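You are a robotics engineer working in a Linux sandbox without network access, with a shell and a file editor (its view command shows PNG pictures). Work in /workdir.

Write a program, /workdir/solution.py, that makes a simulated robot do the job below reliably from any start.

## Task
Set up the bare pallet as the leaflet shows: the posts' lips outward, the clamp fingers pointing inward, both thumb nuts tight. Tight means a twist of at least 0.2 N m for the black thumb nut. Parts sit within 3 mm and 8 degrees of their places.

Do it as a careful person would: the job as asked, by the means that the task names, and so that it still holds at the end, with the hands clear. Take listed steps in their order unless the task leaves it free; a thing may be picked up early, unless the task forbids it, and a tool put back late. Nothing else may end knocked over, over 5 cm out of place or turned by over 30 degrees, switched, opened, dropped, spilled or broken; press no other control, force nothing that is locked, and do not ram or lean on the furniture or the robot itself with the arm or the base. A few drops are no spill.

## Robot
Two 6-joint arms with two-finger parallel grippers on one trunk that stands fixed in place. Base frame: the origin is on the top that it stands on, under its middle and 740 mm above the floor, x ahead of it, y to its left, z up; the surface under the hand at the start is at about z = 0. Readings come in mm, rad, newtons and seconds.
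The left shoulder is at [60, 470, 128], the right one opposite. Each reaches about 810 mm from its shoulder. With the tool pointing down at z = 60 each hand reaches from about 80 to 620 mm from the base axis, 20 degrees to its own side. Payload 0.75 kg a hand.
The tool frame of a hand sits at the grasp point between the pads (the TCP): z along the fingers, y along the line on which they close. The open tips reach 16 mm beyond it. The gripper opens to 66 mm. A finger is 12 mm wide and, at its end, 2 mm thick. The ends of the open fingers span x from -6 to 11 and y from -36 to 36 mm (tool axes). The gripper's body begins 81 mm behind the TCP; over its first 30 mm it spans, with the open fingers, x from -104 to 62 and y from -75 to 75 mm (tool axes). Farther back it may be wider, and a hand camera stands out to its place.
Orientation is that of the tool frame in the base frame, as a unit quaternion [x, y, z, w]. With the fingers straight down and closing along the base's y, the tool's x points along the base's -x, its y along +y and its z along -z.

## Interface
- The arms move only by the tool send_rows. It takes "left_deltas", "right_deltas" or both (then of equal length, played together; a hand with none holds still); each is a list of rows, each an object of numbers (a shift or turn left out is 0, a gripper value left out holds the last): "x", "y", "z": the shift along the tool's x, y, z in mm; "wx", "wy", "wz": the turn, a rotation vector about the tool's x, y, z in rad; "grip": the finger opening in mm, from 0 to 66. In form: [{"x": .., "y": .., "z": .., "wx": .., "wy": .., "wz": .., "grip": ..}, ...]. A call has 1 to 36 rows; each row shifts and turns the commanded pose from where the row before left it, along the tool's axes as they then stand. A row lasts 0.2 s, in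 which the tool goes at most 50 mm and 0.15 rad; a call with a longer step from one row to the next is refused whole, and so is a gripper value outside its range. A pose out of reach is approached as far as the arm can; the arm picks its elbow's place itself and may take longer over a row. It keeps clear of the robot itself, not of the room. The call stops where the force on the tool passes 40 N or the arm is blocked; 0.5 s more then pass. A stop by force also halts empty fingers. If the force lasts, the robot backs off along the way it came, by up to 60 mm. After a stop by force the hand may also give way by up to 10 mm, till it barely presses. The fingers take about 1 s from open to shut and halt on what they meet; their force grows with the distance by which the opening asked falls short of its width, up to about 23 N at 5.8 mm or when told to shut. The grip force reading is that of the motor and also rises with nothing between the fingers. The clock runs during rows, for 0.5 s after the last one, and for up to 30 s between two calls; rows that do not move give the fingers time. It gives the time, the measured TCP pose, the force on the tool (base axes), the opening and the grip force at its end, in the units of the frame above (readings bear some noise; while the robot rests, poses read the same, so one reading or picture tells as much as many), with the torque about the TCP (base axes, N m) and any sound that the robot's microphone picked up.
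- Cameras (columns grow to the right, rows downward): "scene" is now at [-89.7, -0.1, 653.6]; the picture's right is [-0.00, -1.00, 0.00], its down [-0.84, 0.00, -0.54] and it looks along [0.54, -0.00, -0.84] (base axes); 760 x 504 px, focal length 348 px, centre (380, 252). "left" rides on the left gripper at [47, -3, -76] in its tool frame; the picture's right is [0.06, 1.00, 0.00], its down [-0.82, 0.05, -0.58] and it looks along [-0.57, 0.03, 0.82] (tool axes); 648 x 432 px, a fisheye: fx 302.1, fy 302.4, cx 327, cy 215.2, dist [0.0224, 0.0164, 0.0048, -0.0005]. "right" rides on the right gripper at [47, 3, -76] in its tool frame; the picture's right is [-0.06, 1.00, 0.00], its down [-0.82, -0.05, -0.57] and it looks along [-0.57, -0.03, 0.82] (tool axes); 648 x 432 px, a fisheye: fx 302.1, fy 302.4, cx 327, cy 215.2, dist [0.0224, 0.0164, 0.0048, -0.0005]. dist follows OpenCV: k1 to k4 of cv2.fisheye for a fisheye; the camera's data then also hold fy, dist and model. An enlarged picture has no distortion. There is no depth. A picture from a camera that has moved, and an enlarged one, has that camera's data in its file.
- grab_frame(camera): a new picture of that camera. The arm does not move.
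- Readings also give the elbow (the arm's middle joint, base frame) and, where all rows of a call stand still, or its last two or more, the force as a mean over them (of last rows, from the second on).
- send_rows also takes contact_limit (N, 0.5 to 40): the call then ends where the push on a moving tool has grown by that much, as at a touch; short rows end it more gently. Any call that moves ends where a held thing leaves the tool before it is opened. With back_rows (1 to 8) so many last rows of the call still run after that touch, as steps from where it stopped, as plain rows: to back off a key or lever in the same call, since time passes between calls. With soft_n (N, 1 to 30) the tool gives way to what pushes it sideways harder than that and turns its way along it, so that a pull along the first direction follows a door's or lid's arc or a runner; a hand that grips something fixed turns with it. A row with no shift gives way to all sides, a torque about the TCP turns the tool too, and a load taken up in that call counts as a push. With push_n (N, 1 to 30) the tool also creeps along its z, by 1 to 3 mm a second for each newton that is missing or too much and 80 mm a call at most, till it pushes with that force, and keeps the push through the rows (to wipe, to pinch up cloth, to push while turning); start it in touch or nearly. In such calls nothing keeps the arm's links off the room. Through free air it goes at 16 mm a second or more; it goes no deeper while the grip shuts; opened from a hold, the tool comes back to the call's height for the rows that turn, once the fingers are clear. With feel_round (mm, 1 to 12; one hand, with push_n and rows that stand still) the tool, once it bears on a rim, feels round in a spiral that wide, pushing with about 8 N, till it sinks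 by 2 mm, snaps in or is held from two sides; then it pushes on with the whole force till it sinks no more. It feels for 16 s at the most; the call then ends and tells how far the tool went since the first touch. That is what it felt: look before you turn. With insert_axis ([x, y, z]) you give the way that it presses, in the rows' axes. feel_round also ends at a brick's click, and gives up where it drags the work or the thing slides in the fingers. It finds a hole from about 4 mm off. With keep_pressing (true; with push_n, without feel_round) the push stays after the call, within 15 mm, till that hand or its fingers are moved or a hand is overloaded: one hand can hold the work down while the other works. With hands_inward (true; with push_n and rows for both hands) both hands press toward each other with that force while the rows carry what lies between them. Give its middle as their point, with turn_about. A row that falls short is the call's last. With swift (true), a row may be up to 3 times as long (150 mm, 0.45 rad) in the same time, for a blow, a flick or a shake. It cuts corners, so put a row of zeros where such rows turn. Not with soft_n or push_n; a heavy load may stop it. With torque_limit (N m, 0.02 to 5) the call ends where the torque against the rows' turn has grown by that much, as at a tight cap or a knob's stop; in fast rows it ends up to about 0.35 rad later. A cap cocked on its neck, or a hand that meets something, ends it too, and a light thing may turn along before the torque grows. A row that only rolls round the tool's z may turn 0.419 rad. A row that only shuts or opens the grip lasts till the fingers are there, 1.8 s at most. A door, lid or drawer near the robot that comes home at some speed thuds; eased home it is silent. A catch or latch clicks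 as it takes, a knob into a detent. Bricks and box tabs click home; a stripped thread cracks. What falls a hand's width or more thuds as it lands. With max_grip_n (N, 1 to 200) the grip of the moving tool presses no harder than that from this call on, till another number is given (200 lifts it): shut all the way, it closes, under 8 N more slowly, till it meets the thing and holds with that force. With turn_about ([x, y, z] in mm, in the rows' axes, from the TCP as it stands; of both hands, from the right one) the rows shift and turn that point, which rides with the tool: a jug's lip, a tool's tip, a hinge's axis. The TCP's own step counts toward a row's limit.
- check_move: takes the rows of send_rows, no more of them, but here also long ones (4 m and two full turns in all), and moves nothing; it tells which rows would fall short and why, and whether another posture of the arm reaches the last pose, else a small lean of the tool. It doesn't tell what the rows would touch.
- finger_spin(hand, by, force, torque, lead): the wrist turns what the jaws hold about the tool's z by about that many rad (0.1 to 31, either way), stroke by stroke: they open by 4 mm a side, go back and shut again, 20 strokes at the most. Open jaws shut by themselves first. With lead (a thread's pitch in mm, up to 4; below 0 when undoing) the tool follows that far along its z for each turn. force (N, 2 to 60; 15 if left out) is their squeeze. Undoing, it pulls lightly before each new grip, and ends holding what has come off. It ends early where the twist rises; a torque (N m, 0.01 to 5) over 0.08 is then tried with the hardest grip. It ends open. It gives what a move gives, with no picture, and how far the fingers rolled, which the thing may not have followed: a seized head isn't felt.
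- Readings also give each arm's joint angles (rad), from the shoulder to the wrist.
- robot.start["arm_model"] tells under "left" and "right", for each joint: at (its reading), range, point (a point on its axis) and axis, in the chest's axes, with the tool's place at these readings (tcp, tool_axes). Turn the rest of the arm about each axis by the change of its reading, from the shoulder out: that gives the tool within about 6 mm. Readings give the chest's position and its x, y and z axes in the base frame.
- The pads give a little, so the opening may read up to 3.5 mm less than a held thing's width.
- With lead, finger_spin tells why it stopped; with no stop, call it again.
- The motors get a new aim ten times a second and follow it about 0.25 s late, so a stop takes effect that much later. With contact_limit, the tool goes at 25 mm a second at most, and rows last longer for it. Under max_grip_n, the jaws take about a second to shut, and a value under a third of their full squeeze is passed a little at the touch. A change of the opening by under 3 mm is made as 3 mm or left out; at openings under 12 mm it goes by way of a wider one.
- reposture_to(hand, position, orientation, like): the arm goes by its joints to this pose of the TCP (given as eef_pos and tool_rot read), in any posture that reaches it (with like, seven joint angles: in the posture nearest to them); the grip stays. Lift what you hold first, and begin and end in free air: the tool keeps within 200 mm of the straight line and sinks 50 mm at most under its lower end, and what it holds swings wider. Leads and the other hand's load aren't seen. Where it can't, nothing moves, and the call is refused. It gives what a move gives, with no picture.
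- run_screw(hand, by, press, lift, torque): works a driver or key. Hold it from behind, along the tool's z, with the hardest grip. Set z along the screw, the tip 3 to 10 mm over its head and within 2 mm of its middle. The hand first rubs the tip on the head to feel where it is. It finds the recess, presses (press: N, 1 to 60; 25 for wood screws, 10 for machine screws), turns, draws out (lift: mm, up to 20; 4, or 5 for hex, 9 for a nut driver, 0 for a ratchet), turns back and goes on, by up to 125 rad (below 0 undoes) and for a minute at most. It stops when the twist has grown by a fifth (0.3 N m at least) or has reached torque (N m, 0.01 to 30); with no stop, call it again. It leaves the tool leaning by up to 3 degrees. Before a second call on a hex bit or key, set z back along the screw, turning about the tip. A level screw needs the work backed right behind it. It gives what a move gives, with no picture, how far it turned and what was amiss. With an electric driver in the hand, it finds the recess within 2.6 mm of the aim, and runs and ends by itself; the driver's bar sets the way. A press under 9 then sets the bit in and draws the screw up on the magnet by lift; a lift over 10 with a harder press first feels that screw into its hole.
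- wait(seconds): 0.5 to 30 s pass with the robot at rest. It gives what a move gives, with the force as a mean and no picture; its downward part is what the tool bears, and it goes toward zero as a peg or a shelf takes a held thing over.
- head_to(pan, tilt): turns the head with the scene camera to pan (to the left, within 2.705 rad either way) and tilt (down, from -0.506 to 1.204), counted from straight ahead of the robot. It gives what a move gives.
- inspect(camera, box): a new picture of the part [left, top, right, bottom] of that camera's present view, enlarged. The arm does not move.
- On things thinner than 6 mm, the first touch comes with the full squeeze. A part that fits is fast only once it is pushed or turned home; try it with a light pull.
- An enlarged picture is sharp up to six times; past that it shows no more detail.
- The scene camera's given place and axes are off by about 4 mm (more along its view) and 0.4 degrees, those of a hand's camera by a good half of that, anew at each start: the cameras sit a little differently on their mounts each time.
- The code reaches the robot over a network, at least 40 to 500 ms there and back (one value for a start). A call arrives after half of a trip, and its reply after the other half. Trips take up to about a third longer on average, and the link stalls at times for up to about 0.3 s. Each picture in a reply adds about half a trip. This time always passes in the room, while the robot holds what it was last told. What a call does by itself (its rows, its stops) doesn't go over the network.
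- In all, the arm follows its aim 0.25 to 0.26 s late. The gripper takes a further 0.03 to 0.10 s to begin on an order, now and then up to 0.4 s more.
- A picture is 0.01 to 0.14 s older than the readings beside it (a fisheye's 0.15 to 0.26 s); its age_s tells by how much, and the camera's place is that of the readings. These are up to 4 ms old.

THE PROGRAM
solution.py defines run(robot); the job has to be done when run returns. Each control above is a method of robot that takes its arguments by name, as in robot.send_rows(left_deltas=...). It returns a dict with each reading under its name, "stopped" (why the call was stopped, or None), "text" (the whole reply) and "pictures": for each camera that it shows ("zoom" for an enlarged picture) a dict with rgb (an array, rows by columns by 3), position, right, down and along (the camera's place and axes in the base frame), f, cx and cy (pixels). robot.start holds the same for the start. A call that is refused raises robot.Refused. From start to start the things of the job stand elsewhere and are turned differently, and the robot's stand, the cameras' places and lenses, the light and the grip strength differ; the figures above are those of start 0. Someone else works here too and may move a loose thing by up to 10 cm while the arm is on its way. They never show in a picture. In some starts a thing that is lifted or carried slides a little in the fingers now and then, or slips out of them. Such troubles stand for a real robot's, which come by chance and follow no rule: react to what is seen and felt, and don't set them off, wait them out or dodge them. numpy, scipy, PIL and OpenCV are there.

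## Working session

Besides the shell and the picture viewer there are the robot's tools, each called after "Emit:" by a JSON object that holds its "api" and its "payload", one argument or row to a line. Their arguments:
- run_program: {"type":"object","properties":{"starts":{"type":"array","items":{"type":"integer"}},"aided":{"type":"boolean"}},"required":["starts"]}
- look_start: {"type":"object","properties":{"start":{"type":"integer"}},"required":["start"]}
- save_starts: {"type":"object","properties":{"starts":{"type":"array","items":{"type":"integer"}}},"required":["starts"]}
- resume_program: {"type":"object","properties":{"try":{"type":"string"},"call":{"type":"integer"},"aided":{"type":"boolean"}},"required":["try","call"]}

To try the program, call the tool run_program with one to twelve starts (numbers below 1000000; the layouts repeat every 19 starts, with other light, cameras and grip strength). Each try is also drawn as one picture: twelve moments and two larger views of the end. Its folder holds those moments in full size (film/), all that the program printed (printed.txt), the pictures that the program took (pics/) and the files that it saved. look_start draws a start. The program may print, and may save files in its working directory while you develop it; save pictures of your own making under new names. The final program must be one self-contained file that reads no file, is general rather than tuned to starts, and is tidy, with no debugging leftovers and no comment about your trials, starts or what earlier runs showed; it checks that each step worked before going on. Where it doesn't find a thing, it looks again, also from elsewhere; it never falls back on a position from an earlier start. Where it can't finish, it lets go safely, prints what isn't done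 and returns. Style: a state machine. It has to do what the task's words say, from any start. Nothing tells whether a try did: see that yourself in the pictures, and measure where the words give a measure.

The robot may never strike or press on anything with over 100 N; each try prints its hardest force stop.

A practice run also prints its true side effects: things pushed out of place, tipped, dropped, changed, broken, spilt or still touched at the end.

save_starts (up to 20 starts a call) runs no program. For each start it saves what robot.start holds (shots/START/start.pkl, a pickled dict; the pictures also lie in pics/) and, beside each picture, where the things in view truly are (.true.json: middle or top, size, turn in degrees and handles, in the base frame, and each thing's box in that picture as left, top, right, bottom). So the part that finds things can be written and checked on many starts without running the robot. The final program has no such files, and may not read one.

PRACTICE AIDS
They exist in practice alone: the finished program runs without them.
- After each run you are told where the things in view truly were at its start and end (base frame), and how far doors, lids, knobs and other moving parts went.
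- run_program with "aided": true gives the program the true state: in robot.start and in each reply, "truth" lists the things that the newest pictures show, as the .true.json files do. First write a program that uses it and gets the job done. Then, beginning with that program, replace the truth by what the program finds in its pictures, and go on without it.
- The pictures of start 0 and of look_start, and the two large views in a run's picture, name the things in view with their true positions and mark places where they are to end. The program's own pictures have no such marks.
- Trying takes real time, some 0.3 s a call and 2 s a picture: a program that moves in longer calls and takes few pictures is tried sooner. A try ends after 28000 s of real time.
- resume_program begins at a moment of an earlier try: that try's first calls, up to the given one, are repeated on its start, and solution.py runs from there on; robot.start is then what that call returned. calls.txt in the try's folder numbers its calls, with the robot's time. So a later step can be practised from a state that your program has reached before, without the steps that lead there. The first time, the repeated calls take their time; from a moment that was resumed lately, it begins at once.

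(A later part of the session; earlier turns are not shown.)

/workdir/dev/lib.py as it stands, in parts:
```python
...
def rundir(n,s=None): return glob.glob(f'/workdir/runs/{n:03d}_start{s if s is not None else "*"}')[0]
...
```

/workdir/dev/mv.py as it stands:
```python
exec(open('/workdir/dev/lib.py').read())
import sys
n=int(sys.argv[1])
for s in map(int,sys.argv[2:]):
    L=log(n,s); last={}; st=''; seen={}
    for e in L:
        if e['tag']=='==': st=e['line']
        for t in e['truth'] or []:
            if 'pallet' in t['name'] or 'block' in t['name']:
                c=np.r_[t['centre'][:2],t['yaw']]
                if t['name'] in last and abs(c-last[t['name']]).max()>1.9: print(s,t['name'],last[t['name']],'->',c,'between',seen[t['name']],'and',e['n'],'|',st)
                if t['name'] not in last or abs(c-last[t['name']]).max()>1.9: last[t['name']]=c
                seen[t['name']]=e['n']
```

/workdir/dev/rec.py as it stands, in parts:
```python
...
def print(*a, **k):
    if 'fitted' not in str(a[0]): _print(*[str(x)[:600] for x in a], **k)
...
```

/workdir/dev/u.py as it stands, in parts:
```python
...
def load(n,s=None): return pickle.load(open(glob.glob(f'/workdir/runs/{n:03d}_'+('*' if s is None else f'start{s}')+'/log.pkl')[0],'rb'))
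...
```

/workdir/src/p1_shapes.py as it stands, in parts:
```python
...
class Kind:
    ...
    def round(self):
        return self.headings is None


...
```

Emit:
{"api": "run_program", "payload": {
  "starts": [43,45,46,48,49,50],
  "aided": true
}}

```text
start 43: the program ran to its end; ended at 1660 s after 856 calls; force stops 0; side effects: none; picture: runs/025_start43/film.png
truly, at the start (base frame, mm): tall corner post middle [300.0, 455.0, 37.0], turned 10.0 degrees; tall corner post middle [364.0, 231.0, 37.0], turned 90.0 degrees; short corner post middle [516.0, 38.0, 28.0], turned -171.0 degrees; short corner post middle [597.0, 287.0, 28.0], turned -171.0 degrees; rest pad middle [261.0, 130.0, 21.0], turned -138.0 degrees; locating pin middle [231.0, 347.0, 38.0], turned -84.0 degrees; rest pad middle [521.0, 174.0, 21.0], turned 4.0 degrees; locating pin middle [237.0, 285.0, 38.0], turned -84.0 degrees; spacer sleeve middle [393.0, -252.0, 18.0], turned 33.0 degrees; clamp finger middle [158.0, 48.0, 6.0], turned -52.0 degrees; spacer sleeve middle [450.0, -233.0, 18.0], turned 140.0 degrees; clamp finger middle [320.0, -249.0, 6.0], turned 136.0 degrees; black thumb nut middle [184.0, -354.0, 8.0], turned 150.0 degrees; black thumb nut middle [455.0, -325.0, 8.0], turned -146.0 degrees; bare pallet middle [390.0, 10.0, 47.0], turned -90.0 degrees; post block middle [455.0, 305.0, 11.0], turned -90.0 degrees
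truly, at the end (base frame, mm): tall corner post middle [457.0, 162.0, 53.0], turned -93.0 degrees; tall corner post middle [353.0, 168.0, 53.0], turned -93.0 degrees; short corner post middle [445.0, -72.0, 44.0], turned 87.0 degrees; short corner post middle [341.0, -67.0, 44.0], turned 87.0 degrees; rest pad middle [402.0, 100.0, 37.0], turned -142.0 degrees; locating pin middle [454.0, -18.0, 48.0], turned 42.0 degrees; rest pad middle [396.0, -20.0, 37.0], turned -45.0 degrees; locating pin middle [344.0, 109.0, 48.0], turned -103.0 degrees; spacer sleeve middle [458.0, 37.0, 50.0], turned 148.0 degrees; clamp finger middle [346.0, 43.0, 74.0], turned 87.0 degrees; spacer sleeve middle [339.0, 44.0, 50.0], turned -50.0 degrees; clamp finger middle [452.0, 37.0, 74.0], turned -90.0 degrees; black thumb nut middle [459.0, 37.0, 87.0], turned -20.0 degrees; black thumb nut middle [339.0, 44.0, 87.0], turned -101.0 degrees; pin block middle [203.0, 313.0, 11.0], turned -84.0 degrees; post block middle [455.0, 305.0, 11.0], turned -90.0 degrees
carry: stopped in row 6 (left hand): the held thing left the tool; the commanded pose is now the measured one
approach: the hand does not come to rest at the part
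thumb nut tightened to 0.38 N m
run_down: the fingers did not close on the thumb nut
thumb nut tightened to 0.33 N m
The pallet is set up.
real 1615 cpu 95 mem 377

start 45: the program ran to its end; ended at 1262 s after 716 calls; force stops 0; side effects: none; picture: runs/025_start45/film.png
truly, at the start (base frame, mm): tall corner post middle [478.0, 202.0, 37.0], turned 160.0 degrees; tall corner post middle [220.0, 107.0, 37.0], turned 180.0 degrees; short corner post middle [258.0, 447.0, 28.0], turned 136.0 degrees; short corner post middle [498.0, 272.0, 28.0], turned -46.0 degrees; rest pad middle [244.0, 505.0, 21.0], turned 13.0 degrees; locating pin middle [281.0, 369.0, 38.0], turned -89.0 degrees; rest pad middle [179.0, 218.0, 21.0], turned -60.0 degrees; locating pin middle [282.0, 307.0, 38.0], turned -89.0 degrees; spacer sleeve middle [126.0, -100.0, 18.0], turned 107.0 degrees; clamp finger middle [341.0, -178.0, 6.0], turned 4.0 degrees; spacer sleeve middle [156.0, -189.0, 18.0], turned 132.0 degrees; clamp finger middle [220.0, -238.0, 6.0], turned -6.0 degrees; black thumb nut middle [449.0, -216.0, 8.0], turned 73.0 degrees; black thumb nut middle [478.0, -22.0, 8.0], turned -33.0 degrees; bare pallet middle [340.0, 60.0, 47.0], turned -90.0 degrees; post block middle [405.0, 355.0, 11.0], turned -90.0 degrees
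truly, at the end (base frame, mm): tall corner post middle [288.0, 221.0, 53.0], turned -90.0 degrees; tall corner post middle [392.0, 220.0, 53.0], turned -90.0 degrees; short corner post middle [392.0, -15.0, 44.0], turned 90.0 degrees; short corner post middle [288.0, -15.0, 44.0], turned 90.0 degrees; rest pad middle [340.0, 35.0, 37.0], turned -33.0 degrees; locating pin middle [282.0, 160.0, 48.0], turned -106.0 degrees; rest pad middle [340.0, 155.0, 37.0], turned -54.0 degrees; locating pin middle [398.0, 40.0, 48.0], turned -92.0 degrees; spacer sleeve middle [400.0, 96.0, 50.0], turned 165.0 degrees; clamp finger middle [393.0, 95.0, 74.0], turned -90.0 degrees; spacer sleeve middle [280.0, 96.0, 50.0], turned -98.0 degrees; clamp finger middle [287.0, 95.0, 74.0], turned 90.0 degrees; black thumb nut middle [280.0, 95.0, 87.0], turned 58.0 degrees; black thumb nut middle [400.0, 95.0, 87.0], turned -41.0 degrees; post block middle [405.0, 355.0, 11.0], turned -90.0 degrees; pin block middle [250.0, 337.0, 11.0], turned -89.0 degrees
thumb nut tightened to 0.42 N m
thumb nut tightened to 0.45 N m
The pallet is set up.
real 1199 cpu 91 mem 369

start 46: the program ran to its end; ended at 1514 s after 705 calls; force stops 0; side effects: none; picture: runs/025_start46/film.png
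truly, at the start (base frame, mm): tall corner post middle [438.0, 466.0, 37.0], turned -172.0 degrees; tall corner post middle [561.0, 372.0, 37.0], turned 135.0 degrees; short corner post middle [169.0, 64.0, 28.0], turned 153.0 degrees; short corner post middle [252.0, 79.0, 28.0], turned -79.0 degrees; rest pad middle [180.0, 172.0, 21.0], turned -140.0 degrees; locating pin middle [341.0, 378.0, 38.0], turned -86.0 degrees; rest pad middle [187.0, -5.0, 21.0], turned 143.0 degrees; locating pin middle [345.0, 316.0, 38.0], turned -86.0 degrees; spacer sleeve middle [134.0, -122.0, 18.0], turned 138.0 degrees; clamp finger middle [536.0, -136.0, 6.0], turned 89.0 degrees; spacer sleeve middle [421.0, -337.0, 18.0], turned 84.0 degrees; clamp finger middle [598.0, -347.0, 6.0], turned -118.0 degrees; black thumb nut middle [297.0, -413.0, 8.0], turned 115.0 degrees; black thumb nut middle [518.0, -257.0, 8.0], turned -117.0 degrees; bare pallet middle [390.0, 10.0, 47.0], turned -90.0 degrees; pin block middle [312.0, 345.0, 11.0], turned -86.0 degrees
truly, at the end (base frame, mm): tall corner post middle [338.0, 170.0, 53.0], turned -90.0 degrees; tall corner post middle [442.0, 170.0, 53.0], turned -90.0 degrees; short corner post middle [338.0, -64.0, 44.0], turned 90.0 degrees; short corner post middle [442.0, -64.0, 44.0], turned 90.0 degrees; rest pad middle [390.0, -14.0, 37.0], turned -146.0 degrees; locating pin middle [332.0, 110.0, 48.0], turned -112.0 degrees; rest pad middle [390.0, 105.0, 37.0], turned 174.0 degrees; locating pin middle [448.0, -10.0, 48.0], turned 15.0 degrees; spacer sleeve middle [330.0, 45.0, 50.0], turned -176.0 degrees; clamp finger middle [338.0, 46.0, 74.0], turned 90.0 degrees; spacer sleeve middle [450.0, 45.0, 50.0],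 turned 53.0 degrees; clamp finger middle [443.0, 45.0, 74.0], turned -90.0 degrees; black thumb nut middle [450.0, 46.0, 87.0], turned -100.0 degrees; black thumb nut middle [330.0, 45.0, 87.0], turned -86.0 degrees; pin block middle [312.0, 344.0, 11.0], turned -86.0 degrees; post block middle [455.0, 305.0, 11.0], turned -90.0 degrees
thumb nut tightened to 0.42 N m
thumb nut tightened to 0.47 N m
The pallet is set up.
real 1371 cpu 74 mem 372

start 48: the program ran to its end; ended at 1560 s after 869 calls; force stops 0; side effects: none; picture: runs/025_start48/film.png
truly, at the start (base frame, mm): tall corner post middle [689.0, 291.0, 37.0], turned 113.0 degrees; tall corner post middle [426.0, 443.0, 37.0], turned 65.0 degrees; short corner post middle [155.0, 360.0, 28.0], turned 42.0 degrees; short corner post middle [525.0, 10.0, 28.0], turned -40.0 degrees; rest pad middle [212.0, -25.0, 21.0], turned -77.0 degrees; locating pin middle [332.0, 328.0, 38.0], turned -79.0 degrees; rest pad middle [250.0, 112.0, 21.0], turned 45.0 degrees; locating pin middle [343.0, 267.0, 38.0], turned -79.0 degrees; spacer sleeve middle [407.0, -217.0, 18.0], turned 157.0 degrees; clamp finger middle [535.0, -286.0, 6.0], turned 115.0 degrees; spacer sleeve middle [422.0, -308.0, 18.0], turned 52.0 degrees; clamp finger middle [134.0, -335.0, 6.0], turned 14.0 degrees; black thumb nut middle [529.0, -195.0, 8.0], turned 151.0 degrees; black thumb nut middle [206.0, -81.0, 8.0], turned 138.0 degrees; pin block middle [307.0, 292.0, 11.0], turned -79.0 degrees; post block middle [455.0, 305.0, 11.0], turned -90.0 degrees
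truly, at the end (base frame, mm): tall corner post middle [442.0, 170.0, 53.0], turned -90.0 degrees; tall corner post middle [338.0, 170.0, 53.0], turned -90.0 degrees; short corner post middle [338.0, -65.0, 44.0], turned 90.0 degrees; short corner post middle [442.0, -65.0, 44.0], turned 90.0 degrees; rest pad middle [390.0, -15.0, 37.0], turned -97.0 degrees; locating pin middle [332.0, 110.0, 48.0], turned -106.0 degrees; rest pad middle [390.0, 105.0, 37.0], turned 58.0 degrees; locating pin middle [448.0, -10.0, 48.0], turned -159.0 degrees; spacer sleeve middle [450.0, 45.0, 50.0], turned 110.0 degrees; clamp finger middle [443.0, 44.0, 74.0], turned -90.0 degrees; spacer sleeve middle [330.0, 46.0, 50.0], turned -133.0 degrees; clamp finger middle [338.0, 46.0, 74.0], turned 91.0 degrees; black thumb nut middle [450.0, 45.0, 87.0], turned 173.0 degrees; black thumb nut middle [330.0, 45.0, 87.0], turned 143.0 degrees; pin block middle [307.0, 292.0, 11.0], turned -79.0 degrees; post block middle [455.0, 305.0, 11.0], turned -90.0 degrees
insert: the locating pin does not go home
set_down: the locating pin does not reach the bench
approach: the hand does not come to rest at the part
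thumb nut tightened to 0.43 N m
thumb nut tightened to 0.42 N m
The pallet is set up.
real 1515 cpu 107 mem 369

start 49: the program ran to its end; ended at 1278 s after 725 calls; force stops 0; side effects: none; picture: runs/025_start49/film.png
truly, at the start (base frame, mm): tall corner post middle [421.0, 113.0, 37.0], turned 29.0 degrees; tall corner post middle [492.0, 213.0, 37.0], turned -130.0 degrees; short corner post middle [2.0, 184.0, 28.0], turned -155.0 degrees; short corner post middle [327.0, 308.0, 28.0], turned -8.0 degrees; rest pad middle [119.0, 122.0, 21.0], turned 55.0 degrees; locating pin middle [251.0, 277.0, 38.0], turned -96.0 degrees; rest pad middle [153.0, -93.0, 21.0], turned 148.0 degrees; locating pin middle [244.0, 215.0, 38.0], turned -96.0 degrees; spacer sleeve middle [192.0, -401.0, 18.0], turned -83.0 degrees; clamp finger middle [71.0, -177.0, 6.0], turned -106.0 degrees; spacer sleeve middle [230.0, -469.0, 18.0], turned -145.0 degrees; clamp finger middle [528.0, -388.0, 6.0], turned 104.0 degrees; black thumb nut middle [444.0, -190.0, 8.0], turned 80.0 degrees; black thumb nut middle [470.0, -462.0, 8.0], turned 97.0 degrees; bare pallet middle [290.0, -90.0, 47.0], turned -90.0 degrees; post block middle [355.0, 205.0, 11.0], turned -90.0 degrees
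truly, at the end (base frame, mm): tall corner post middle [238.0, 70.0, 53.0], turned -90.0 degrees; tall corner post middle [342.0, 70.0, 53.0], turned -90.0 degrees; short corner post middle [342.0, -165.0, 44.0], turned 90.0 degrees; short corner post middle [238.0, -165.0, 44.0], turned 90.0 degrees; rest pad middle [290.0, 5.0, 37.0], turned 79.0 degrees; locating pin middle [232.0, 10.0, 48.0], turned -129.0 degrees; rest pad middle [290.0, -115.0, 37.0], turned 136.0 degrees; locating pin middle [348.0, -110.0, 48.0], turned 67.0 degrees; spacer sleeve middle [350.0, -55.0, 50.0], turned 41.0 degrees; clamp finger middle [238.0, -54.0, 74.0], turned 90.0 degrees; spacer sleeve middle [230.0, -55.0, 50.0], turned -118.0 degrees; clamp finger middle [343.0, -54.0, 74.0], turned -90.0 degrees; black thumb nut middle [230.0, -55.0, 87.0], turned 56.0 degrees; black thumb nut middle [350.0, -55.0, 87.0], turned 154.0 degrees; pin block middle [216.0, 249.0, 11.0], turned -96.0 degrees; post block middle [355.0, 205.0, 11.0], turned -90.0 degrees
tighten: the thumb nut is not tight yet
thumb nut tightened to 0.42 N m
thumb nut tightened to 0.42 N m
The pallet is set up.
real 1231 cpu 71 mem 375

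start 50: the program ran to its end; ended at 1298 s after 733 calls; force stops 0; side effects: none; picture: runs/025_start50/film.png
truly, at the start (base frame, mm): tall corner post middle [282.0, 227.0, 37.0], turned 169.0 degrees; tall corner post middle [587.0, 349.0, 37.0], turned 109.0 degrees; short corner post middle [520.0, 94.0, 28.0], turned 83.0 degrees; short corner post middle [214.0, 58.0, 28.0], turned -71.0 degrees; rest pad middle [193.0, 190.0, 21.0], turned -110.0 degrees; locating pin middle [331.0, 376.0, 38.0], turned -102.0 degrees; rest pad middle [614.0, 283.0, 21.0], turned 110.0 degrees; locating pin middle [319.0, 315.0, 38.0], turned -102.0 degrees; spacer sleeve middle [170.0, -257.0, 18.0], turned 53.0 degrees; clamp finger middle [132.0, -2.0, 6.0], turned -131.0 degrees; spacer sleeve middle [405.0, -415.0, 18.0], turned 6.0 degrees; clamp finger middle [190.0, -156.0, 6.0], turned 151.0 degrees; black thumb nut middle [270.0, -257.0, 8.0], turned 130.0 degrees; black thumb nut middle [68.0, -224.0, 8.0], turned -142.0 degrees; post block middle [455.0, 305.0, 11.0], turned -90.0 degrees; bare pallet middle [390.0, 10.0, 47.0], turned -90.0 degrees
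truly, at the end (base frame, mm): tall corner post middle [338.0, 170.0, 53.0], turned -90.0 degrees; tall corner post middle [442.0, 171.0, 53.0], turned -90.0 degrees; short corner post middle [442.0, -64.0, 44.0], turned 90.0 degrees; short corner post middle [338.0, -64.0, 44.0], turned 90.0 degrees; rest pad middle [390.0, 106.0, 37.0], turned -97.0 degrees; locating pin middle [332.0, 111.0, 48.0], turned -129.0 degrees; rest pad middle [390.0, -15.0, 37.0], turned -172.0 degrees; locating pin middle [448.0, -10.0, 48.0], turned 27.0 degrees; spacer sleeve middle [450.0, 45.0, 50.0], turned 152.0 degrees; clamp finger middle [337.0, 46.0, 74.0], turned 90.0 degrees; spacer sleeve middle [330.0, 46.0, 50.0], turned -14.0 degrees; clamp finger middle [442.0, 45.0, 74.0], turned -91.0 degrees; black thumb nut middle [330.0, 45.0, 87.0], turned 78.0 degrees; black thumb nut middle [450.0, 45.0, 87.0], turned 46.0 degrees; pin block middle [295.0, 352.0, 11.0], turned -102.0 degrees; post block middle [455.0, 305.0, 11.0], turned -90.0 degrees
thumb nut tightened to 0.43 N m
tighten: the thumb nut is not tight yet
thumb nut tightened to 0.35 N m
The pallet is set up.
real 1300 cpu 68 mem 366
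```

```bash
cd /workdir/runs; for s in 43 48 49 50; do echo "== $s"; grep -n -B7 -A3 TROUBLE 025_start$s/trace.txt | cut -c1-230 | head -48; done
```

```text
== 43
142-174 330 sight 0.88 [ 0.1 -0.2  0.7 -0.   0.   0. ]
143-174 330 off [ 0.5  1.4 -0.7]
144-174 330 == GRIP left tall post
145-175 332 grip 25.1 26.3
146-177 335 sight 0.95 [-0.   0.8 -0.2 -1.5 -0.   0. ]
147-177 335 == CARRY left tall post
148-177 335 place [345.17 168.49  32.  ] True tilt 2 [ 0.81  0.3   1.71  0.03  1.18 -0.76]
149:178 337 TROUBLE stopped in row 6 (left hand): the held thing left the tool; the commanded pose is now the measured one
150-178 337 == RECOVER left tall post
151-180 339 == SURVEY left tall post
152-187 341 survey True [396.4  48.1] -90.39 missing []
--
281-326 613 off [3.  1.9 2. ]
282-328 618 sight 0.75 [ 0.3  0.1  0.3  0.2  0.  -0.5]
283-328 618 off [-12.   -0.2  -7.9]
284-330 622 sight 0.81 [-0.3  0.1 -0.4  0.4  0.1  0.6]
285-330 622 off [14.5  2.  10.2]
286-332 627 sight 0.72 [ 0.2 -0.5  0.4 -0.2  0.  -1.2]
287-332 627 off [-10.8  -0.7  -7.4]
288:333 632 TROUBLE the hand does not come to rest at the part
289-333 632 == RECOVER right short post
290-335 636 == SURVEY right short post
291-342 641 survey True [396.3  48.1] -90.37 missing []
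--
600-730 1418 pallet True [-0.1  0.1 -0.1  0.   0.   0. ]
601-730 1418 centre [-0.4  1.1  1.2]
602-732 1422 pallet True [ 0.2 -0.1  0.  -0.  -0.   0. ]
603-732 1422 centre [ 1.3 -2.1  4.9]
604-734 1427 pallet True [-0.   0.  -0.1  0.  -0.  -0. ]
605-734 1427 centre [-1.2 -0.2  0.8]
606-737 1435 stroke [ 0.96  0.21 -2.25] -2.69 [-0.05, -0.02, 0.04] [0.6, -1.0, 0.1] 26.0 None
607:740 1441 TROUBLE the fingers did not close on the thumb nut
608-740 1441 == RECOVER left thumb nut
609-743 1446 == SURVEY left thumb nut
610-750 1452 survey True [405.6  43. ] -93.51 missing []
== 48
147-174 300 pallet True [ 0.1 -0.1  0.1 -0.  -0.  -0. ]
148-176 307 sight 0.56 [ 0.6 -0.3 -1.4  0.3 -1.   0.1]
149-176 307 insert 8 [-0.4 -0.1  3.5  2.5  0.3 -0.6] [-0.8, 1.3, -2.1] ): it sank and bears again, or is held fro
150-177 307 pallet True [-0.  -0.1 -0.   0.  -0.  -0. ]
151-179 326 sight 0.51 [-0.4 -0.1 -3.8 -0.2 -0.5 -0.1]
152-179 326 insert 11 [-1.6  2.3  6.5  6.2 -0.4 -1.7] [13.2, -12.6, 4.2] None
153-180 326 pallet True [ 0.2  0.4 -0.1  0.  -0.  -0. ]
154:180 326 TROUBLE the locating pin does not go home
155-180 326 == RECOVER left locating pin
156-182 330 == SURVEY left locating pin
157-189 336 survey True [397.9  44.3] -89.92 missing []
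158-189 336 == PLAN left locating pin
159-189 336 == CARRY left locating pin
160-189 336 place [220.  60.  16.] False tilt 24 [ 1.25  0.68  1.28 -0.03  1.55 -0.02]
161-191 347 == SET_DOWN left locating pin
162-192 347 sight 0.50 [ 0.6  0.2 -3.  -0.4 -0.8 -0.2]
163-195 354 sight 0.56 [ 0.1  0.1 -0.3 -0.2 -0.  -0.1]
164-195 354 down [-0.9 -1.8  9.5 -0.5 -0.7 -0.2] [0.3, 0.5, 4.6]
165:195 354 TROUBLE the locating pin does not reach the bench
166-195 354 == RECOVER left locating pin
167-197 358 == SURVEY left locating pin
168-204 363 survey True [397.9  44.3] -89.92 missing []
--
240-286 508 off [-2.6  1.1 -3.2]
241-288 512 sight 0.85 [ 0.1  0.1 -0.   0.1  0.1 -0.1]
242-288 512 off [-2.1  0.6 -3.2]
243-290 516 sight 0.83 [ 0.1 -0.2 -0.1  0.   0.   0.2]
244-290 516 off [ 2.5 -0.3  4. ]
245-292 521 sight 0.87 [-0.2  0.1  0.3 -0.2 -0.  -0.1]
246-292 521 off [-2.9 -0.1 -4.4]
247:293 525 TROUBLE the hand does not come to rest at the part
248-293 525 == RECOVER left tall post
249-295 528 == SURVEY left tall post
250-302 533 survey True [397.9  44.3] -89.91 missing []
== 49
476-564 1018 centre [0.4 0.4 2.2]
477-566 1022 pallet True [-0.1  0.   0.1 -0.  -0.   0. ]
478-566 1022 centre [-1.6  0.4  0.8]
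479-567 1022 sight 0.51 [-0.2 -0.2 -7.  -0.5  0.   0. ]
480-567 1022 nut height 0.5
481-567 1022 == TIGHTEN right thumb nut
482-582 1041 tighten -0.00 [0.   0.22 0.24 0.28 0.27 0.26 0.19 0.1 ] 25.9 32.3 [0.44 0.6  2.6 ]
483:585 1045 TROUBLE the thumb nut is not tight yet
484-585 1045 == RECOVER right thumb nut
485-586 1046 == SURVEY right thumb nut
486-593 1051 survey True [290.5 -51.1] -90.00 missing []
== 50
513-652 1195 stroke [0.27 2.25 1.76] 2.10 [0.0, -0.04, -0.13] [-1.4, 2.5, -0.5] 26.2 stopped in row 3 (left hand): the torque grew by the amount 
514-656 1203 pallet True [ 0.1 -0.   0.1 -0.  -0.   0. ]
515-656 1203 centre [-0.1  0.5  1.2]
516-657 1203 sight 0.58 [-0.   0.4 -7.2  0.6  0.6  0. ]
517-657 1203 nut height 0.3
518-657 1203 == TIGHTEN left thumb nut
519-674 1224 tighten 0.01 [0.   0.21 0.24 0.25 0.3  0.25 0.24 0.19 0.19 0.15] 26.2 29.8 [ 0.15 -0.12  1.74]
520:677 1228 TROUBLE the thumb nut is not tight yet
521-677 1228 == RECOVER left thumb nut
522-679 1231 == SURVEY left thumb nut
523-686 1236 survey True [392.6  61.6] -89.86 missing []
```

View /workdir/runs/025_start43/film.png

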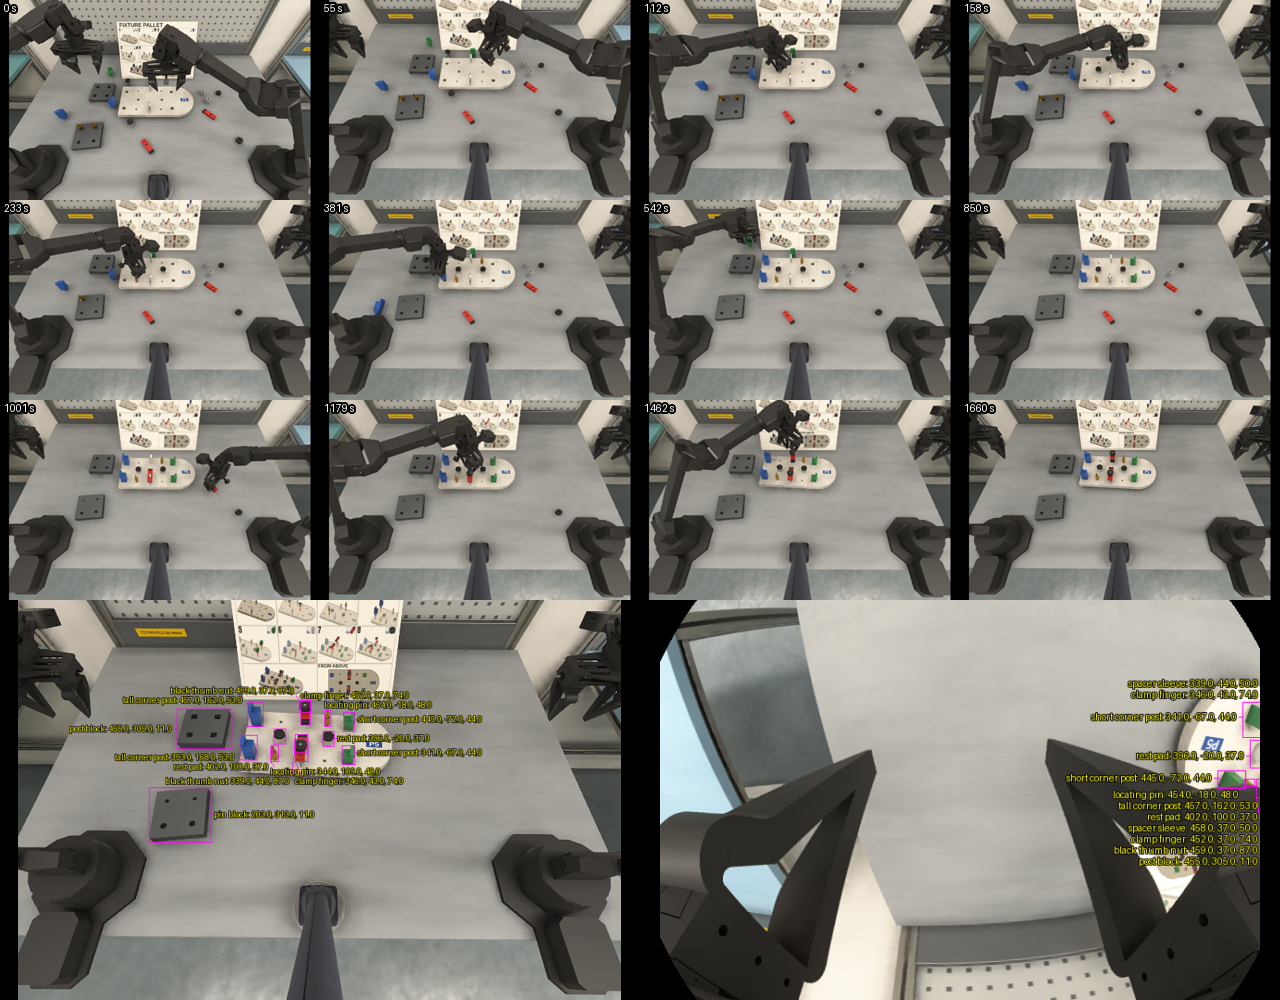

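```bash
cd /workdir/runs; sed -n 590,660p 025_start43/trace.txt | cut -c1-200 | grep -v "pallet True"; cd ../dev; python3 mv.py 025 43 45 46 48 49 50 2>&1 | head -40
```

```text
717 1388 centre [ 0.2 -2.3  7.1]
719 1393 centre [ 0.3  2.2 -0. ]
721 1397 centre [-1.  -0.1 -6.2]
723 1402 centre [ 0.5 -0.2  2. ]
723 1402 == RUN_DOWN left thumb nut
726 1410 stroke [ 1.53 -0.02  4.65] -2.69 [-0.09, -0.03, 0.03] [-2.1, 1.6, -0.2] 26.0 None
730 1418 centre [-0.4  1.1  1.2]
732 1422 centre [ 1.3 -2.1  4.9]
734 1427 centre [-1.2 -0.2  0.8]
737 1435 stroke [ 0.96  0.21 -2.25] -2.69 [-0.05, -0.02, 0.04] [0.6, -1.0, 0.1] 26.0 None
740 1441 TROUBLE the fingers did not close on the thumb nut
740 1441 == RECOVER left thumb nut
743 1446 == SURVEY left thumb nut
750 1452 survey True [405.6  43. ] -93.51 missing []
750 1452 == PLAN left thumb nut
750 1452 == REACH_NUT left thumb nut
750 1452 nut left [464.1  35.5 104.4] lean 8.5
755 1467 centre [ 0.9 -0.9 -1.8]
757 1472 centre [-1.   0.7 -6.4]
759 1476 centre [ 0.4 -0.7  5.1]
761 1481 centre [-1.3 -0.1  1. ]
761 1481 == RUN_DOWN left thumb nut
764 1490 stroke [0.59 0.36 2.37] -2.70 [-0.04, -0.08, 0.04] [-2.0, 2.3, 0.2] 26.0 None
768 1502 stroke [ 1.48 -0.14  3.19] -2.69 [0.09, 0.02, 0.0] [3.7, -4.3, 1.0] 26.0 None
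772 1510 centre [-0.3 -0.3 -6.5]
774 1514 centre [ 1.1  0.9 -1.1]
777 1524 stroke [ 1.56 -0.04  4.  ] -2.69 [-0.09, -0.09, 0.06] [-1.4, 0.0, -1.5] 26.0 None
781 1531 centre [-0.9  0.2  8.5]
783 1536 centre [ 2.6 -0.2 -2.1]
785 1541 centre [-2.9  1.3 -2.9]
787 1545 centre [ 1.3 -2.3  7.4]
789 1550 centre [-0.6  2.4 -1.1]
791 1554 centre [ 0.8 -2.2  0.1]
794 1564 stroke [ 5.06 -1.71 -0.32] -2.70 [-0.02, -0.08, 0.08] [6.6, -6.4, 0.2] 25.8 None
798 1572 centre [-0.3 -0.6 -7.7]
800 1577 centre [0.4 0.9 5. ]
802 1581 centre [-1.6  0.6 -2.5]
804 1586 centre [1.2 0.4 0.5]
807 1594 stroke [2.09 0.39 1.16] -2.37 [0.09, -0.11, -0.18] [2.3, -0.9, 1.3] 26.2 stopped in row 19 (left hand): the torque grew by the amount
811 1603 centre [-1.4 -0.8 -0.9]
813 1608 centre [-0.8  1.3  0.7]
815 1612 centre [ 1.8 -1.   4.2]
817 1616 centre [-1.7  0.1 -3.7]
43 bare pallet [390.  10. -90.] -> [397.   5. -93.] between 737 and 740 | 723 1402 == RUN_DOWN left thumb nut
```

```bash
cd /workdir/runs; grep -h tighten 025_start*/trace.txt | cut -c1-220; sed -n 128,200p 025_start48/trace.txt | cut -c1-200 | grep -v "pallet True"; cat ../dev/f3.py; cat ../dev/lib.py | head -60
```

```text
672 1301 tighten 0.00 [0.   0.06 0.11 0.11 0.17 0.19 0.25 0.25 0.29 0.37 0.35 0.38 0.35 0.34 0.26 0.15] 26.0 26.2 [-0.09  2.82  1.15]
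840 1646 tighten 0.02 [ 0.   -0.04  0.1   0.14  0.2   0.28  0.31  0.33  0.32  0.31  0.33  0.32  0.11] 26.0 25.8 [-1.42  2.6   1.08]
598 1056 tighten 0.02 [0.   0.23 0.22 0.27 0.29 0.32 0.28 0.38 0.42] 25.8 33.2 [0.25 1.28 1.2 ]
700 1250 tighten 0.00 [0.   0.24 0.32 0.38 0.45] 25.8 32.8 [0.89 0.3  2.18]
592 1272 tighten 0.01 [0.   0.22 0.26 0.32 0.31 0.33 0.39 0.42] 26.3 33.2 [ 0.18 -0.02  1.68]
689 1496 tighten -0.02 [0.   0.28 0.35 0.37 0.39 0.47] 26.3 33.1 [ 0.22  0.29 -0.97]
756 1360 tighten -0.00 [0.   0.23 0.26 0.26 0.31 0.37 0.39 0.43] 25.6 33.1 [1.13 0.16 1.44]
853 1548 tighten 0.01 [0.   0.2  0.24 0.05 0.18 0.21 0.27 0.27 0.23 0.3  0.36 0.35 0.42] 25.6 33.5 [ 0.08  1.34 -2.39]
582 1041 tighten -0.00 [0.   0.22 0.24 0.28 0.27 0.26 0.19 0.1 ] 25.9 32.3 [0.44 0.6  2.6 ]
617 1093 tighten -0.00 [0.   0.31 0.39 0.35 0.42] 26.3 31.6 [ 0.26 -0.06 -0.5 ]
709 1266 tighten 0.00 [0.   0.04 0.11 0.18 0.22 0.27 0.28 0.29 0.34 0.35 0.38 0.42] 25.9 32.0 [0.17 0.29 0.75]
563 1006 tighten 0.00 [0.   0.21 0.08 0.11 0.14 0.2  0.31 0.3  0.35 0.38 0.36 0.39 0.4  0.39 0.43] 26.2 30.3 [-0.8   0.58  0.91]
674 1224 tighten 0.01 [0.   0.21 0.24 0.25 0.3  0.25 0.24 0.19 0.19 0.15] 26.2 29.8 [ 0.15 -0.12  1.74]
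717 1287 tighten 0.03 [0.   0.18 0.22 0.27 0.29 0.31 0.3  0.35 0.31 0.16] 25.8 29.9 [-1.83  1.65 -0.52]
157 276 align [-0.  -1.8  8.7 -0.7  0.2  0.1] 2.0 0.7 [-0.1 12.6 -1.2 -5.8  5.   0.4]
159 280 sight 0.52 [-0.1  0.1  0.1 -0.1  0.  -0.1]
160 280 align [-0.3 -0.7 -1.8 -0.1 -0.1  0.1] 0.8 0.2 [-2.2 13.2 -8.5 -3.4 16.2 -1.6]
160 280 == INSERT left locating pin
162 284 sight 0.57 [-0.1  0.1  0.  -0.1 -0.1 -0. ]
162 284 insert 6 [ 1.3 -3.4 17.6 -0.8 -0.5 -0.1] [-0.8, 1.3, 5.5] None
164 289 == ALIGN left locating pin
167 292 sight 0.58 [0. 0. 0. 0. 0. 0.]
168 292 align [-1.8 -1.7 -0.9 -0.3 -0.1 -0.4] 2.5 0.3 [-2.6  1.2 -6.6 -5.6  8.5  8. ]
170 296 sight 0.53 [-0.   0.1  0.1 -0.   0.  -0. ]
171 296 align [0.8 0.4 1.1 0.  0.  0.3] 0.9 0.0 [-2.   1.3 -2.1 -2.1  3.9  2.2]
171 296 == INSERT left locating pin
173 300 sight 0.53 [ 0.  -0.  -0.1  0.  -0.1  0. ]
173 300 insert 6 [ 2.4 -2.3 17.5 -0.6 -0.5  0.3] [-0.6, 1.5, 6.3] None
176 307 sight 0.56 [ 0.6 -0.3 -1.4  0.3 -1.   0.1]
176 307 insert 8 [-0.4 -0.1  3.5  2.5  0.3 -0.6] [-0.8, 1.3, -2.1] ): it sank and bears again, or is held fro
179 326 sight 0.51 [-0.4 -0.1 -3.8 -0.2 -0.5 -0.1]
179 326 insert 11 [-1.6  2.3  6.5  6.2 -0.4 -1.7] [13.2, -12.6, 4.2] None
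180 326 TROUBLE the locating pin does not go home
180 326 == RECOVER left locating pin
182 330 == SURVEY left locating pin
189 336 survey True [397.9  44.3] -89.92 missing []
189 336 == PLAN left locating pin
189 336 == CARRY left locating pin
189 336 place [220.  60.  16.] False tilt 24 [ 1.25  0.68  1.28 -0.03  1.55 -0.02]
191 347 == SET_DOWN left locating pin
192 347 sight 0.50 [ 0.6  0.2 -3.  -0.4 -0.8 -0.2]
195 354 sight 0.56 [ 0.1  0.1 -0.3 -0.2 -0.  -0.1]
195 354 down [-0.9 -1.8  9.5 -0.5 -0.7 -0.2] [0.3, 0.5, 4.6]
195 354 TROUBLE the locating pin does not reach the bench
195 354 == RECOVER left locating pin
197 358 == SURVEY left locating pin
204 363 survey True [397.9  44.3] -89.92 missing []
204 363 == PLAN left locating pin
204 363 == CARRY left locating pin
204 363 place [220.  60.  16.] False tilt 25 [ 1.24  0.69  1.27 -0.02  1.56 -0.03]
206 374 == SET_DOWN left locating pin
207 374 sight 0.68 [ 0.6 -0.2  9.4  1.   9.4  0.3]
210 381 sight 0.62 [-0.1 -0.1  0.4  0.2  0.2  0. ]
210 381 down [-2.  -0.4  0.5  0.2 -0.   0.2] [0.2, 0.5, -0.7]
213 385 == SURVEY left locating pin
220 391 survey True [397.9  44.3] -89.92 missing []
220 391 == PLAN left locating pin
220 391 plan locating pin [218.   59.6  16. ] up 1.00 right cost 1.3 tilt 20 11
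220 391 == APPROACH right locating pin
223 402 sight 0.79 [ 0.2  0.4 -0.1 -0.  -0.1 -2.2]
225 408 sight 0.77 [ 0.3  0.2 -0.2 -0.2 -0.  -0.1]
225 408 off [-0.8 -0.1 -2.4]
225 408 == GRIP right locating pin
226 409 grip 13.7 33.3
228 412 sight 0.72 [ 0.3 -0.1 -0.1  0.  -0.1  0. ]
228 412 == CARRY right locating pin
228 412 place [456.01 -15.65  32.  ] True tilt 20 [ 0.88  0.73  1.08 -0.05  0.99  0.16]
230 416 sight 0.71 [-0.  -0.  -0.   0.  -0.1 -0. ]
232 422 == ALIGN right locating pin
235 425 sight 0.72 [ 0. -0. -0.  0. -0.  0.]
236 425 align [-0.9  1.3  5.8  0.4 -0.1  0.1] 1.7 0.4 [-0.9  7.7  4.3 -4.9 -5.7  1.6]
238 428 sight 0.73 [ 0.   0.   0.  -0.   0.1  0. ]
239 428 align [-0.3  0.1 -0.3 -0.1 -0.   0.1] 0.3 0.1 [-2.2  8.1  2.4 -1.9 -4.4  1.9]
239 428 == INSERT right locating pin
241 432 sight 0.78 [-0.  -0.  -0.   0.   0.2  0. ]
exec(open('/workdir/dev/lib.py').read())
import sys
d=rundir(int(sys.argv[1]),int(sys.argv[2])); a,b=int(sys.argv[3]),int(sys.argv[4]); side=sys.argv[5]
st,R=pickle.load(open(d+'/replies.pkl','rb'))
np.set_printoptions(precision=1)
last=None
for i in range(a-1,b):
    name,k,r=R[i]
    if name!='send_rows': 
        if name not in('grab_frame','inspect'): print(i+1,name)
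        continue
    rows=k.get(side+'_deltas'); 
    if rows is None: continue
    T=np.eye(4)
    for row in rows: T=T@pose(rot([row.get(c,0) for c in('wx','wy','wz')]),[row.get(c,0) for c in 'xyz'])
    P=pose(Rotation.from_quat(r[side+'_tool_rot']).as_matrix(),r[side+'_eef_pos'])
    q=np.array(r[side+'_joint angles'])[[0,1,3,4,5,6]]
    print(i+1,len(rows),'cmd',P[:3,:3]@T[:3,3],'moved',None if last is None else P[:3,3]-last[0][:3,3],'dq',None if last is None else (q-last[1])*1000,'q',np.round(q,2).tolist(), r['text'][:0], [l[:150] for l in r['text'].split('\n') if 'short' in l or 'reach' in l])
    last=(P,q)
import glob as _g
for _f in sorted(_g.glob('/workdir/src/p[0-9]*.py')): exec(compile(open(_f).read(),_f,'exec'),globals())
import sys; sys.path.insert(0,"/workdir/dev"); from u import *
np.set_printoptions(precision=2, suppress=True, linewidth=170)
def overlay(view,items,scale=3,pad=12,crop=True,others=(),gain=1.0,size=None):
    E=[(visible_edges(s,T,view,others),T) for s,T in items]; P=[view.project(apply(T,e.points)) if len(e) else np.zeros((0,2)) for e,T in E]
    A=np.vstack(P)
    lo,hi=np.zeros(2,int),view.size
    if crop and len(A): lo=np.maximum(A.min(0)-pad,0).astype(int); hi=np.minimum(A.max(0)+pad,view.size).astype(int)
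    if size: scale=size/max(hi-lo)
    im=cv2.resize(np.clip(view.rgb[lo[1]:hi[1],lo[0]:hi[0]]*gain,0,255).astype('u1'),None,fx=scale,fy=scale,interpolation=cv2.INTER_CUBIC)
    for (e,T),p in zip(E,P):
        for q,f in zip((p-lo+.5)*scale-.5,e.faint): cv2.circle(im,(int(q[0]*16),int(q[1]*16)),14,(0,255,255) if f else (255,0,255),-1,cv2.LINE_AA,4)
    return im

def mkview(d):
    p=dict(rgb=d['rgb'],right=d['read'][:3,0],down=d['read'][:3,1],along=d['read'][:3,2],position=d['read'][:3,3],f=d['focal'][0],fy=d['focal'][1],cx=d['centre'][0]+.5,cy=d['centre'][1]+.5)
    if d['bend'] is not None: p['dist']=d['bend']
    v=View(p); v.pose=d['pose']; return v
import json,os,time
def pics(n,s):
    out=[]
    for f in sorted(glob.glob(f'/workdir/runs/{n:03d}_start{s}/pics/*.png')):
        d=json.load(open(f[:-4]+'.json')); d['rgb']=cv2.imread(f)[...,::-1].copy(); d['file']=f; out.append(d)
    return out
NAME={'tall corner post':'tall post','short corner post':'short post','black thumb nut':'thumb nut'}
def panos(n,s):
    P=[p for p in pics(n,s) if 'zoom' in p['file'] and p['rgb'].shape[1]==760]; return stitched(P[:6]),stitched(P[6:18])
def truth_of(s):
    import re
    T=json.load(open(glob.glob(f'/workdir/shots/{s%19}/pics/*scene.true.json')[0]))['things']; return T
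def truth_pose(t):
    k=NAME.get(t['name'],t['name']); sh=SHAPES[k]; R=rot_z((t['yaw']+(180 if 'post' in k else 270 if 'finger' in k else 0))*DEG)
    return pose(R,np.array(t['centre'])-R@sh.middle)
KINDS={k.name:k for k in PARTS}; SHAPES={k.name:k.shape for k in PARTS}
def trace(*a,**k): pass
def d6(A, B):
    t = twist_between(A, B, A[:3, 3]); return np.r_[t[3:], t[:3] / DEG]
SHAPES.update(pallet=PALLET, block=BLOCK.shape)
def rundir(n,s=None): return glob.glob(f'/workdir/runs/{n:03d}_start{s if s is not None else "*"}')[0]
def log(n,s=None):
    f=open(rundir(n,s)+'/log.pkl','rb'); L=[]
    while True:
        try: x=pickle.load(f)
        except EOFError: return L
        L+= x if isinstance(x,list) else [x]
def entry_view(e):
    d=dict(e['view']); d['rgb']=cv2.imdecode(d['rgb'],1); v=mkview(d)
    v.blockers=[(fingers(abs(o)),T) for o,T in e['blockers']]
    return v,[(SHAPES[n],T) for n,T in e['others']]
def show(L,ns,name='a',size=400,cols=4,tags=('sight',),crop=False):
    ims=[]
    for e in L:
        if e['n'] in ns and 'view' in e and e['tag'] in tags:
            v,o=entry_view(e); im=overlay(v,[(SHAPES[e['shape']],e['T'])],others=o,crop=crop,size=size)
            cv2.putText(im,str(e['n']),(4,16),0,.6,(255,255,0),2); ims.append(im)
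    mont(ims,cols,name)
def pic(f):
    d=json.load(open(f[:-4]+'.json')); d['rgb']=cv2.imread(f)[...,::-1].copy(); return d
def true_of(e,off):
```

```bash
cd /workdir/dev; cat > h2.py <<'EOF'
exec(open('/workdir/dev/lib.py').read())
import sys
d=rundir(int(sys.argv[1]),int(sys.argv[2])); a,b=int(sys.argv[3]),int(sys.argv[4]); side=sys.argv[5]
st,R=pickle.load(open(d+'/replies.pkl','rb'))
np.set_printoptions(precision=1)
for i in range(a-1,b):
    name,k,r=R[i]
    if name in('grab_frame','inspect'): continue
    rows=k.get(side+'_deltas') or []
    q=np.array(r[side+'_joint angles'])[[0,1,3,4,5,6]]
    what='grip' if len(rows)==1 else 'roll' if rows and set(rows[0])=={'wz'} else name
    print(i+1,what,len(rows),np.round(r[side+'_eef_pos'],1),np.round(q,3).tolist(),r[side+'_opening'],r[side+'_contact_force'])
EOF
python3 h2.py 25 43 722 795 left
```

```text
722 send_rows 18 [449.8  50.3 104.3] [0.82, 0.812, 0.719, 0.003, 1.539, 0.014] 43.9 [3.6, -5.3, 1.2]
724 roll 8 [449.6  50.  105.9] [0.82, 0.812, 0.714, 0.007, 1.543, 2.695] 43.9 [-2.3, 2.2, -2.0]
725 grip 1 [450.2  49.3 105.8] [0.82, 0.81, 0.716, 0.007, 1.536, 2.702] 26.2 [3.5, -4.7, 1.9]
726 roll 20 [450.6  50.2 106.7] [0.82, 0.81, 0.716, 0.005, 1.538, -2.695] 26.0 [-2.1, 1.6, -0.2]
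727 grip 1 [450.5  50.2 110.6] [0.82, 0.81, 0.702, 0.003, 1.552, -2.702] 43.9 [-3.9, 4.6, -0.8]
728 roll 8 [450.5  49.9 107.9] [0.82, 0.81, 0.71, 0.005, 1.545, -0.012] 43.9 [3.6, -3.4, 1.0]
729 send_rows 18 [449.   51.9 103.5] [0.82, 0.812, 0.721, 0.003, 1.545, 0.014] 43.9 [-2.3, 3.7, -0.6]
731 send_rows 18 [450.7  48.6 107. ] [0.82, 0.82, 0.693, 0.009, 1.553, 0.012] 43.9 [1.5, -1.2, 1.6]
733 send_rows 18 [448.2  50.5 103.2] [0.824, 0.813, 0.719, 0.003, 1.545, 0.014] 43.9 [1.5, -1.5, 0.9]
735 roll 8 [448.9  50.7 100.3] [0.822, 0.812, 0.731, 0.003, 1.531, 2.697] 43.9 [2.8, -4.5, 0.2]
736 grip 1 [449.8  51.2 100.3] [0.82, 0.812, 0.731, 0.002, 1.531, 2.702] 26.5 [2.6, -1.8, 0.4]
737 roll 20 [450.   50.5  99.9] [0.82, 0.819, 0.719, 0.005, 1.536, -2.695] 26.0 [0.6, -1.0, 0.1]
738 grip 1 [449.6  50.9  99.9] [0.82, 0.819, 0.719, 0.005, 1.539, -2.702] 43.9 [0.0, 0.6, -0.9]
739 roll 15 [459.7  73.7  94.5] [0.785, 0.813, 0.745, -0.01, 1.562, 2.613] 45.3 [-8.0, 16.3, 3.6]
740 grip 1 [455.1  66.2  94.7] [0.796, 0.813, 0.747, 0.0, 1.552, 2.688] 0.0 [-5.5, 9.9, -1.4]
741 reposture_to 0 [455.3  66.6  94.1] [0.796, 0.813, 0.749, 0.0, 1.55, 2.688] 0.0 [-0.8, 0.7, 6.4]
742 grip 1 [455.5  66.8  94.3] [0.796, 0.813, 0.747, -0.002, 1.552, 2.688] 40.0 [0.4, 0.5, 0.1]
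743 send_rows 6 [453.6  68.  107.8] [0.796, 0.829, 0.672, 0.0, 1.632, 2.688] 40.0 [-4.0, 4.9, -1.1]
744 send_rows 24 [319.3 469.2 219. ] [-0.007, -0.314, 1.929, 0.014, 1.55, 0.002] 66.0 [1.0, 0.8, 0.2]
751 send_rows 36 [453.1  46.7 123.9] [0.82, 0.806, 0.665, 0.005, 1.564, 0.012] 43.9 [-2.0, 1.8, -1.4]
752 grip 1 [453.1  46.7 124. ] [0.82, 0.806, 0.665, 0.005, 1.564, 0.012] 43.9 [-2.3, 2.8, -1.4]
754 send_rows 20 [458.9  41.7 100.3] [0.82, 0.822, 0.716, 0.003, 1.478, 0.012] 43.9 [-1.6, 0.4, -1.0]
756 send_rows 18 [456.8  43.5  95.9] [0.819, 0.82, 0.735, 0.007, 1.473, 0.012] 43.9 [4.6, -5.0, 0.6]
758 send_rows 18 [458.3  41.8 107.2] [0.82, 0.812, 0.714, 0.002, 1.484, 0.016] 43.9 [3.6, -4.0, -0.2]
760 send_rows 18 [456.4  42.6 103. ] [0.82, 0.803, 0.742, 0.007, 1.466, 0.014] 43.9 [0.6, -0.2, 0.7]
762 roll 8 [457.5  42.6 101.7] [0.819, 0.803, 0.747, 0.007, 1.457, 2.691] 43.9 [2.9, -2.8, 1.7]
763 grip 1 [458.2  43.6 103.9] [0.817, 0.803, 0.74, 0.01, 1.466, 2.697] 26.5 [1.3, 0.2, 1.3]
764 roll 19 [458.3  42.6 104.2] [0.819, 0.803, 0.738, 0.007, 1.463, -2.695] 26.0 [-2.0, 2.3, 0.2]
765 grip 1 [458.1  42.8 104.2] [0.819, 0.803, 0.738, 0.007, 1.464, -2.7] 44.2 [-0.5, 1.7, -0.8]
766 roll 15 [458.3  43.3 105.5] [0.819, 0.803, 0.735, 0.005, 1.47, 2.695] 44.2 [-2.9, 3.6, -1.1]
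767 grip 1 [458.6  42.1 105.4] [0.819, 0.803, 0.737, 0.007, 1.463, 2.7] 26.7 [3.6, -2.7, 4.2]
768 roll 20 [459.2  42.1 105. ] [0.817, 0.805, 0.735, 0.007, 1.463, -2.693] 26.0 [3.7, -4.3, 1.0]
769 grip 1 [459.2  42.1 105.1] [0.819, 0.805, 0.733, 0.005, 1.463, -2.695] 43.9 [-1.5, 1.8, -1.9]
770 roll 8 [457.4  43.  101.4] [0.819, 0.805, 0.745, 0.01, 1.461, -0.016] 43.9 [1.1, -1.6, 0.2]
771 send_rows 18 [457.6  42.4  95.5] [0.82, 0.819, 0.738, 0.005, 1.464, 0.017] 43.9 [0.7, -0.7, -1.2]
773 send_rows 18 [458.9  43.3 100.8] [0.817, 0.815, 0.726, 0.005, 1.475, 0.009] 43.9 [3.5, -3.5, 0.6]
775 roll 8 [458.8  43.4 104.5] [0.817, 0.815, 0.716, 0.007, 1.485, 2.695] 43.9 [0.1, -1.9, -0.3]
776 grip 1 [458.5  42.2 104.7] [0.819, 0.813, 0.717, 0.005, 1.48, 2.7] 26.7 [3.8, -3.9, 3.7]
777 roll 20 [459.3  42.2 105.9] [0.819, 0.813, 0.716, 0.005, 1.478, -2.695] 26.0 [-1.4, 0.0, -1.5]
778 grip 1 [459.3  43.  105.8] [0.819, 0.812, 0.717, 0.002, 1.48, -2.702] 43.9 [2.2, -1.6, 0.2]
779 roll 8 [459.   43.5 106.9] [0.819, 0.812, 0.712, 0.003, 1.489, -0.005] 43.9 [-1.5, 2.1, -1.8]
780 send_rows 18 [457.1  43.1 110.4] [0.822, 0.799, 0.724, 0.002, 1.484, 0.014] 43.9 [-0.8, 0.6, -0.4]
782 send_rows 19 [460.4  42.4  99.9] [0.815, 0.82, 0.719, 0.007, 1.471, 0.01] 43.9 [3.7, -3.6, 1.5]
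784 send_rows 18 [455.1  43.9  99.1] [0.822, 0.806, 0.749, 0.003, 1.471, 0.017] 43.9 [-2.0, 2.6, -1.2]
786 send_rows 18 [459.2  40.1 109. ] [0.82, 0.815, 0.702, 0.005, 1.485, 0.009] 43.9 [1.9, -1.5, 1.1]
788 send_rows 18 [457.5  45.1 101. ] [0.817, 0.805, 0.744, 0.003, 1.471, 0.014] 43.9 [-2.5, 1.5, -0.2]
790 send_rows 18 [458.9  40.4 102.1] [0.82, 0.822, 0.712, 0.007, 1.478, 0.01] 43.9 [-3.2, 3.4, -1.2]
792 roll 8 [459.7  40.  102.7] [0.82, 0.822, 0.71, 0.007, 1.475, 2.7] 43.9 [2.4, -2.2, 0.9]
793 grip 1 [459.1  40.  101.7] [0.82, 0.82, 0.714, 0.007, 1.471, 2.705] 26.7 [2.9, -3.1, 1.4]
794 roll 20 [462.9  40.6 101.4] [0.815, 0.82, 0.719, 0.005, 1.457, -2.697] 25.8 [6.6, -6.4, 0.2]
795 grip 1 [462.9  40.5 101.4] [0.815, 0.82, 0.719, 0.005, 1.457, -2.698] 43.7 [-1.4, 0.7, -1.0]
```

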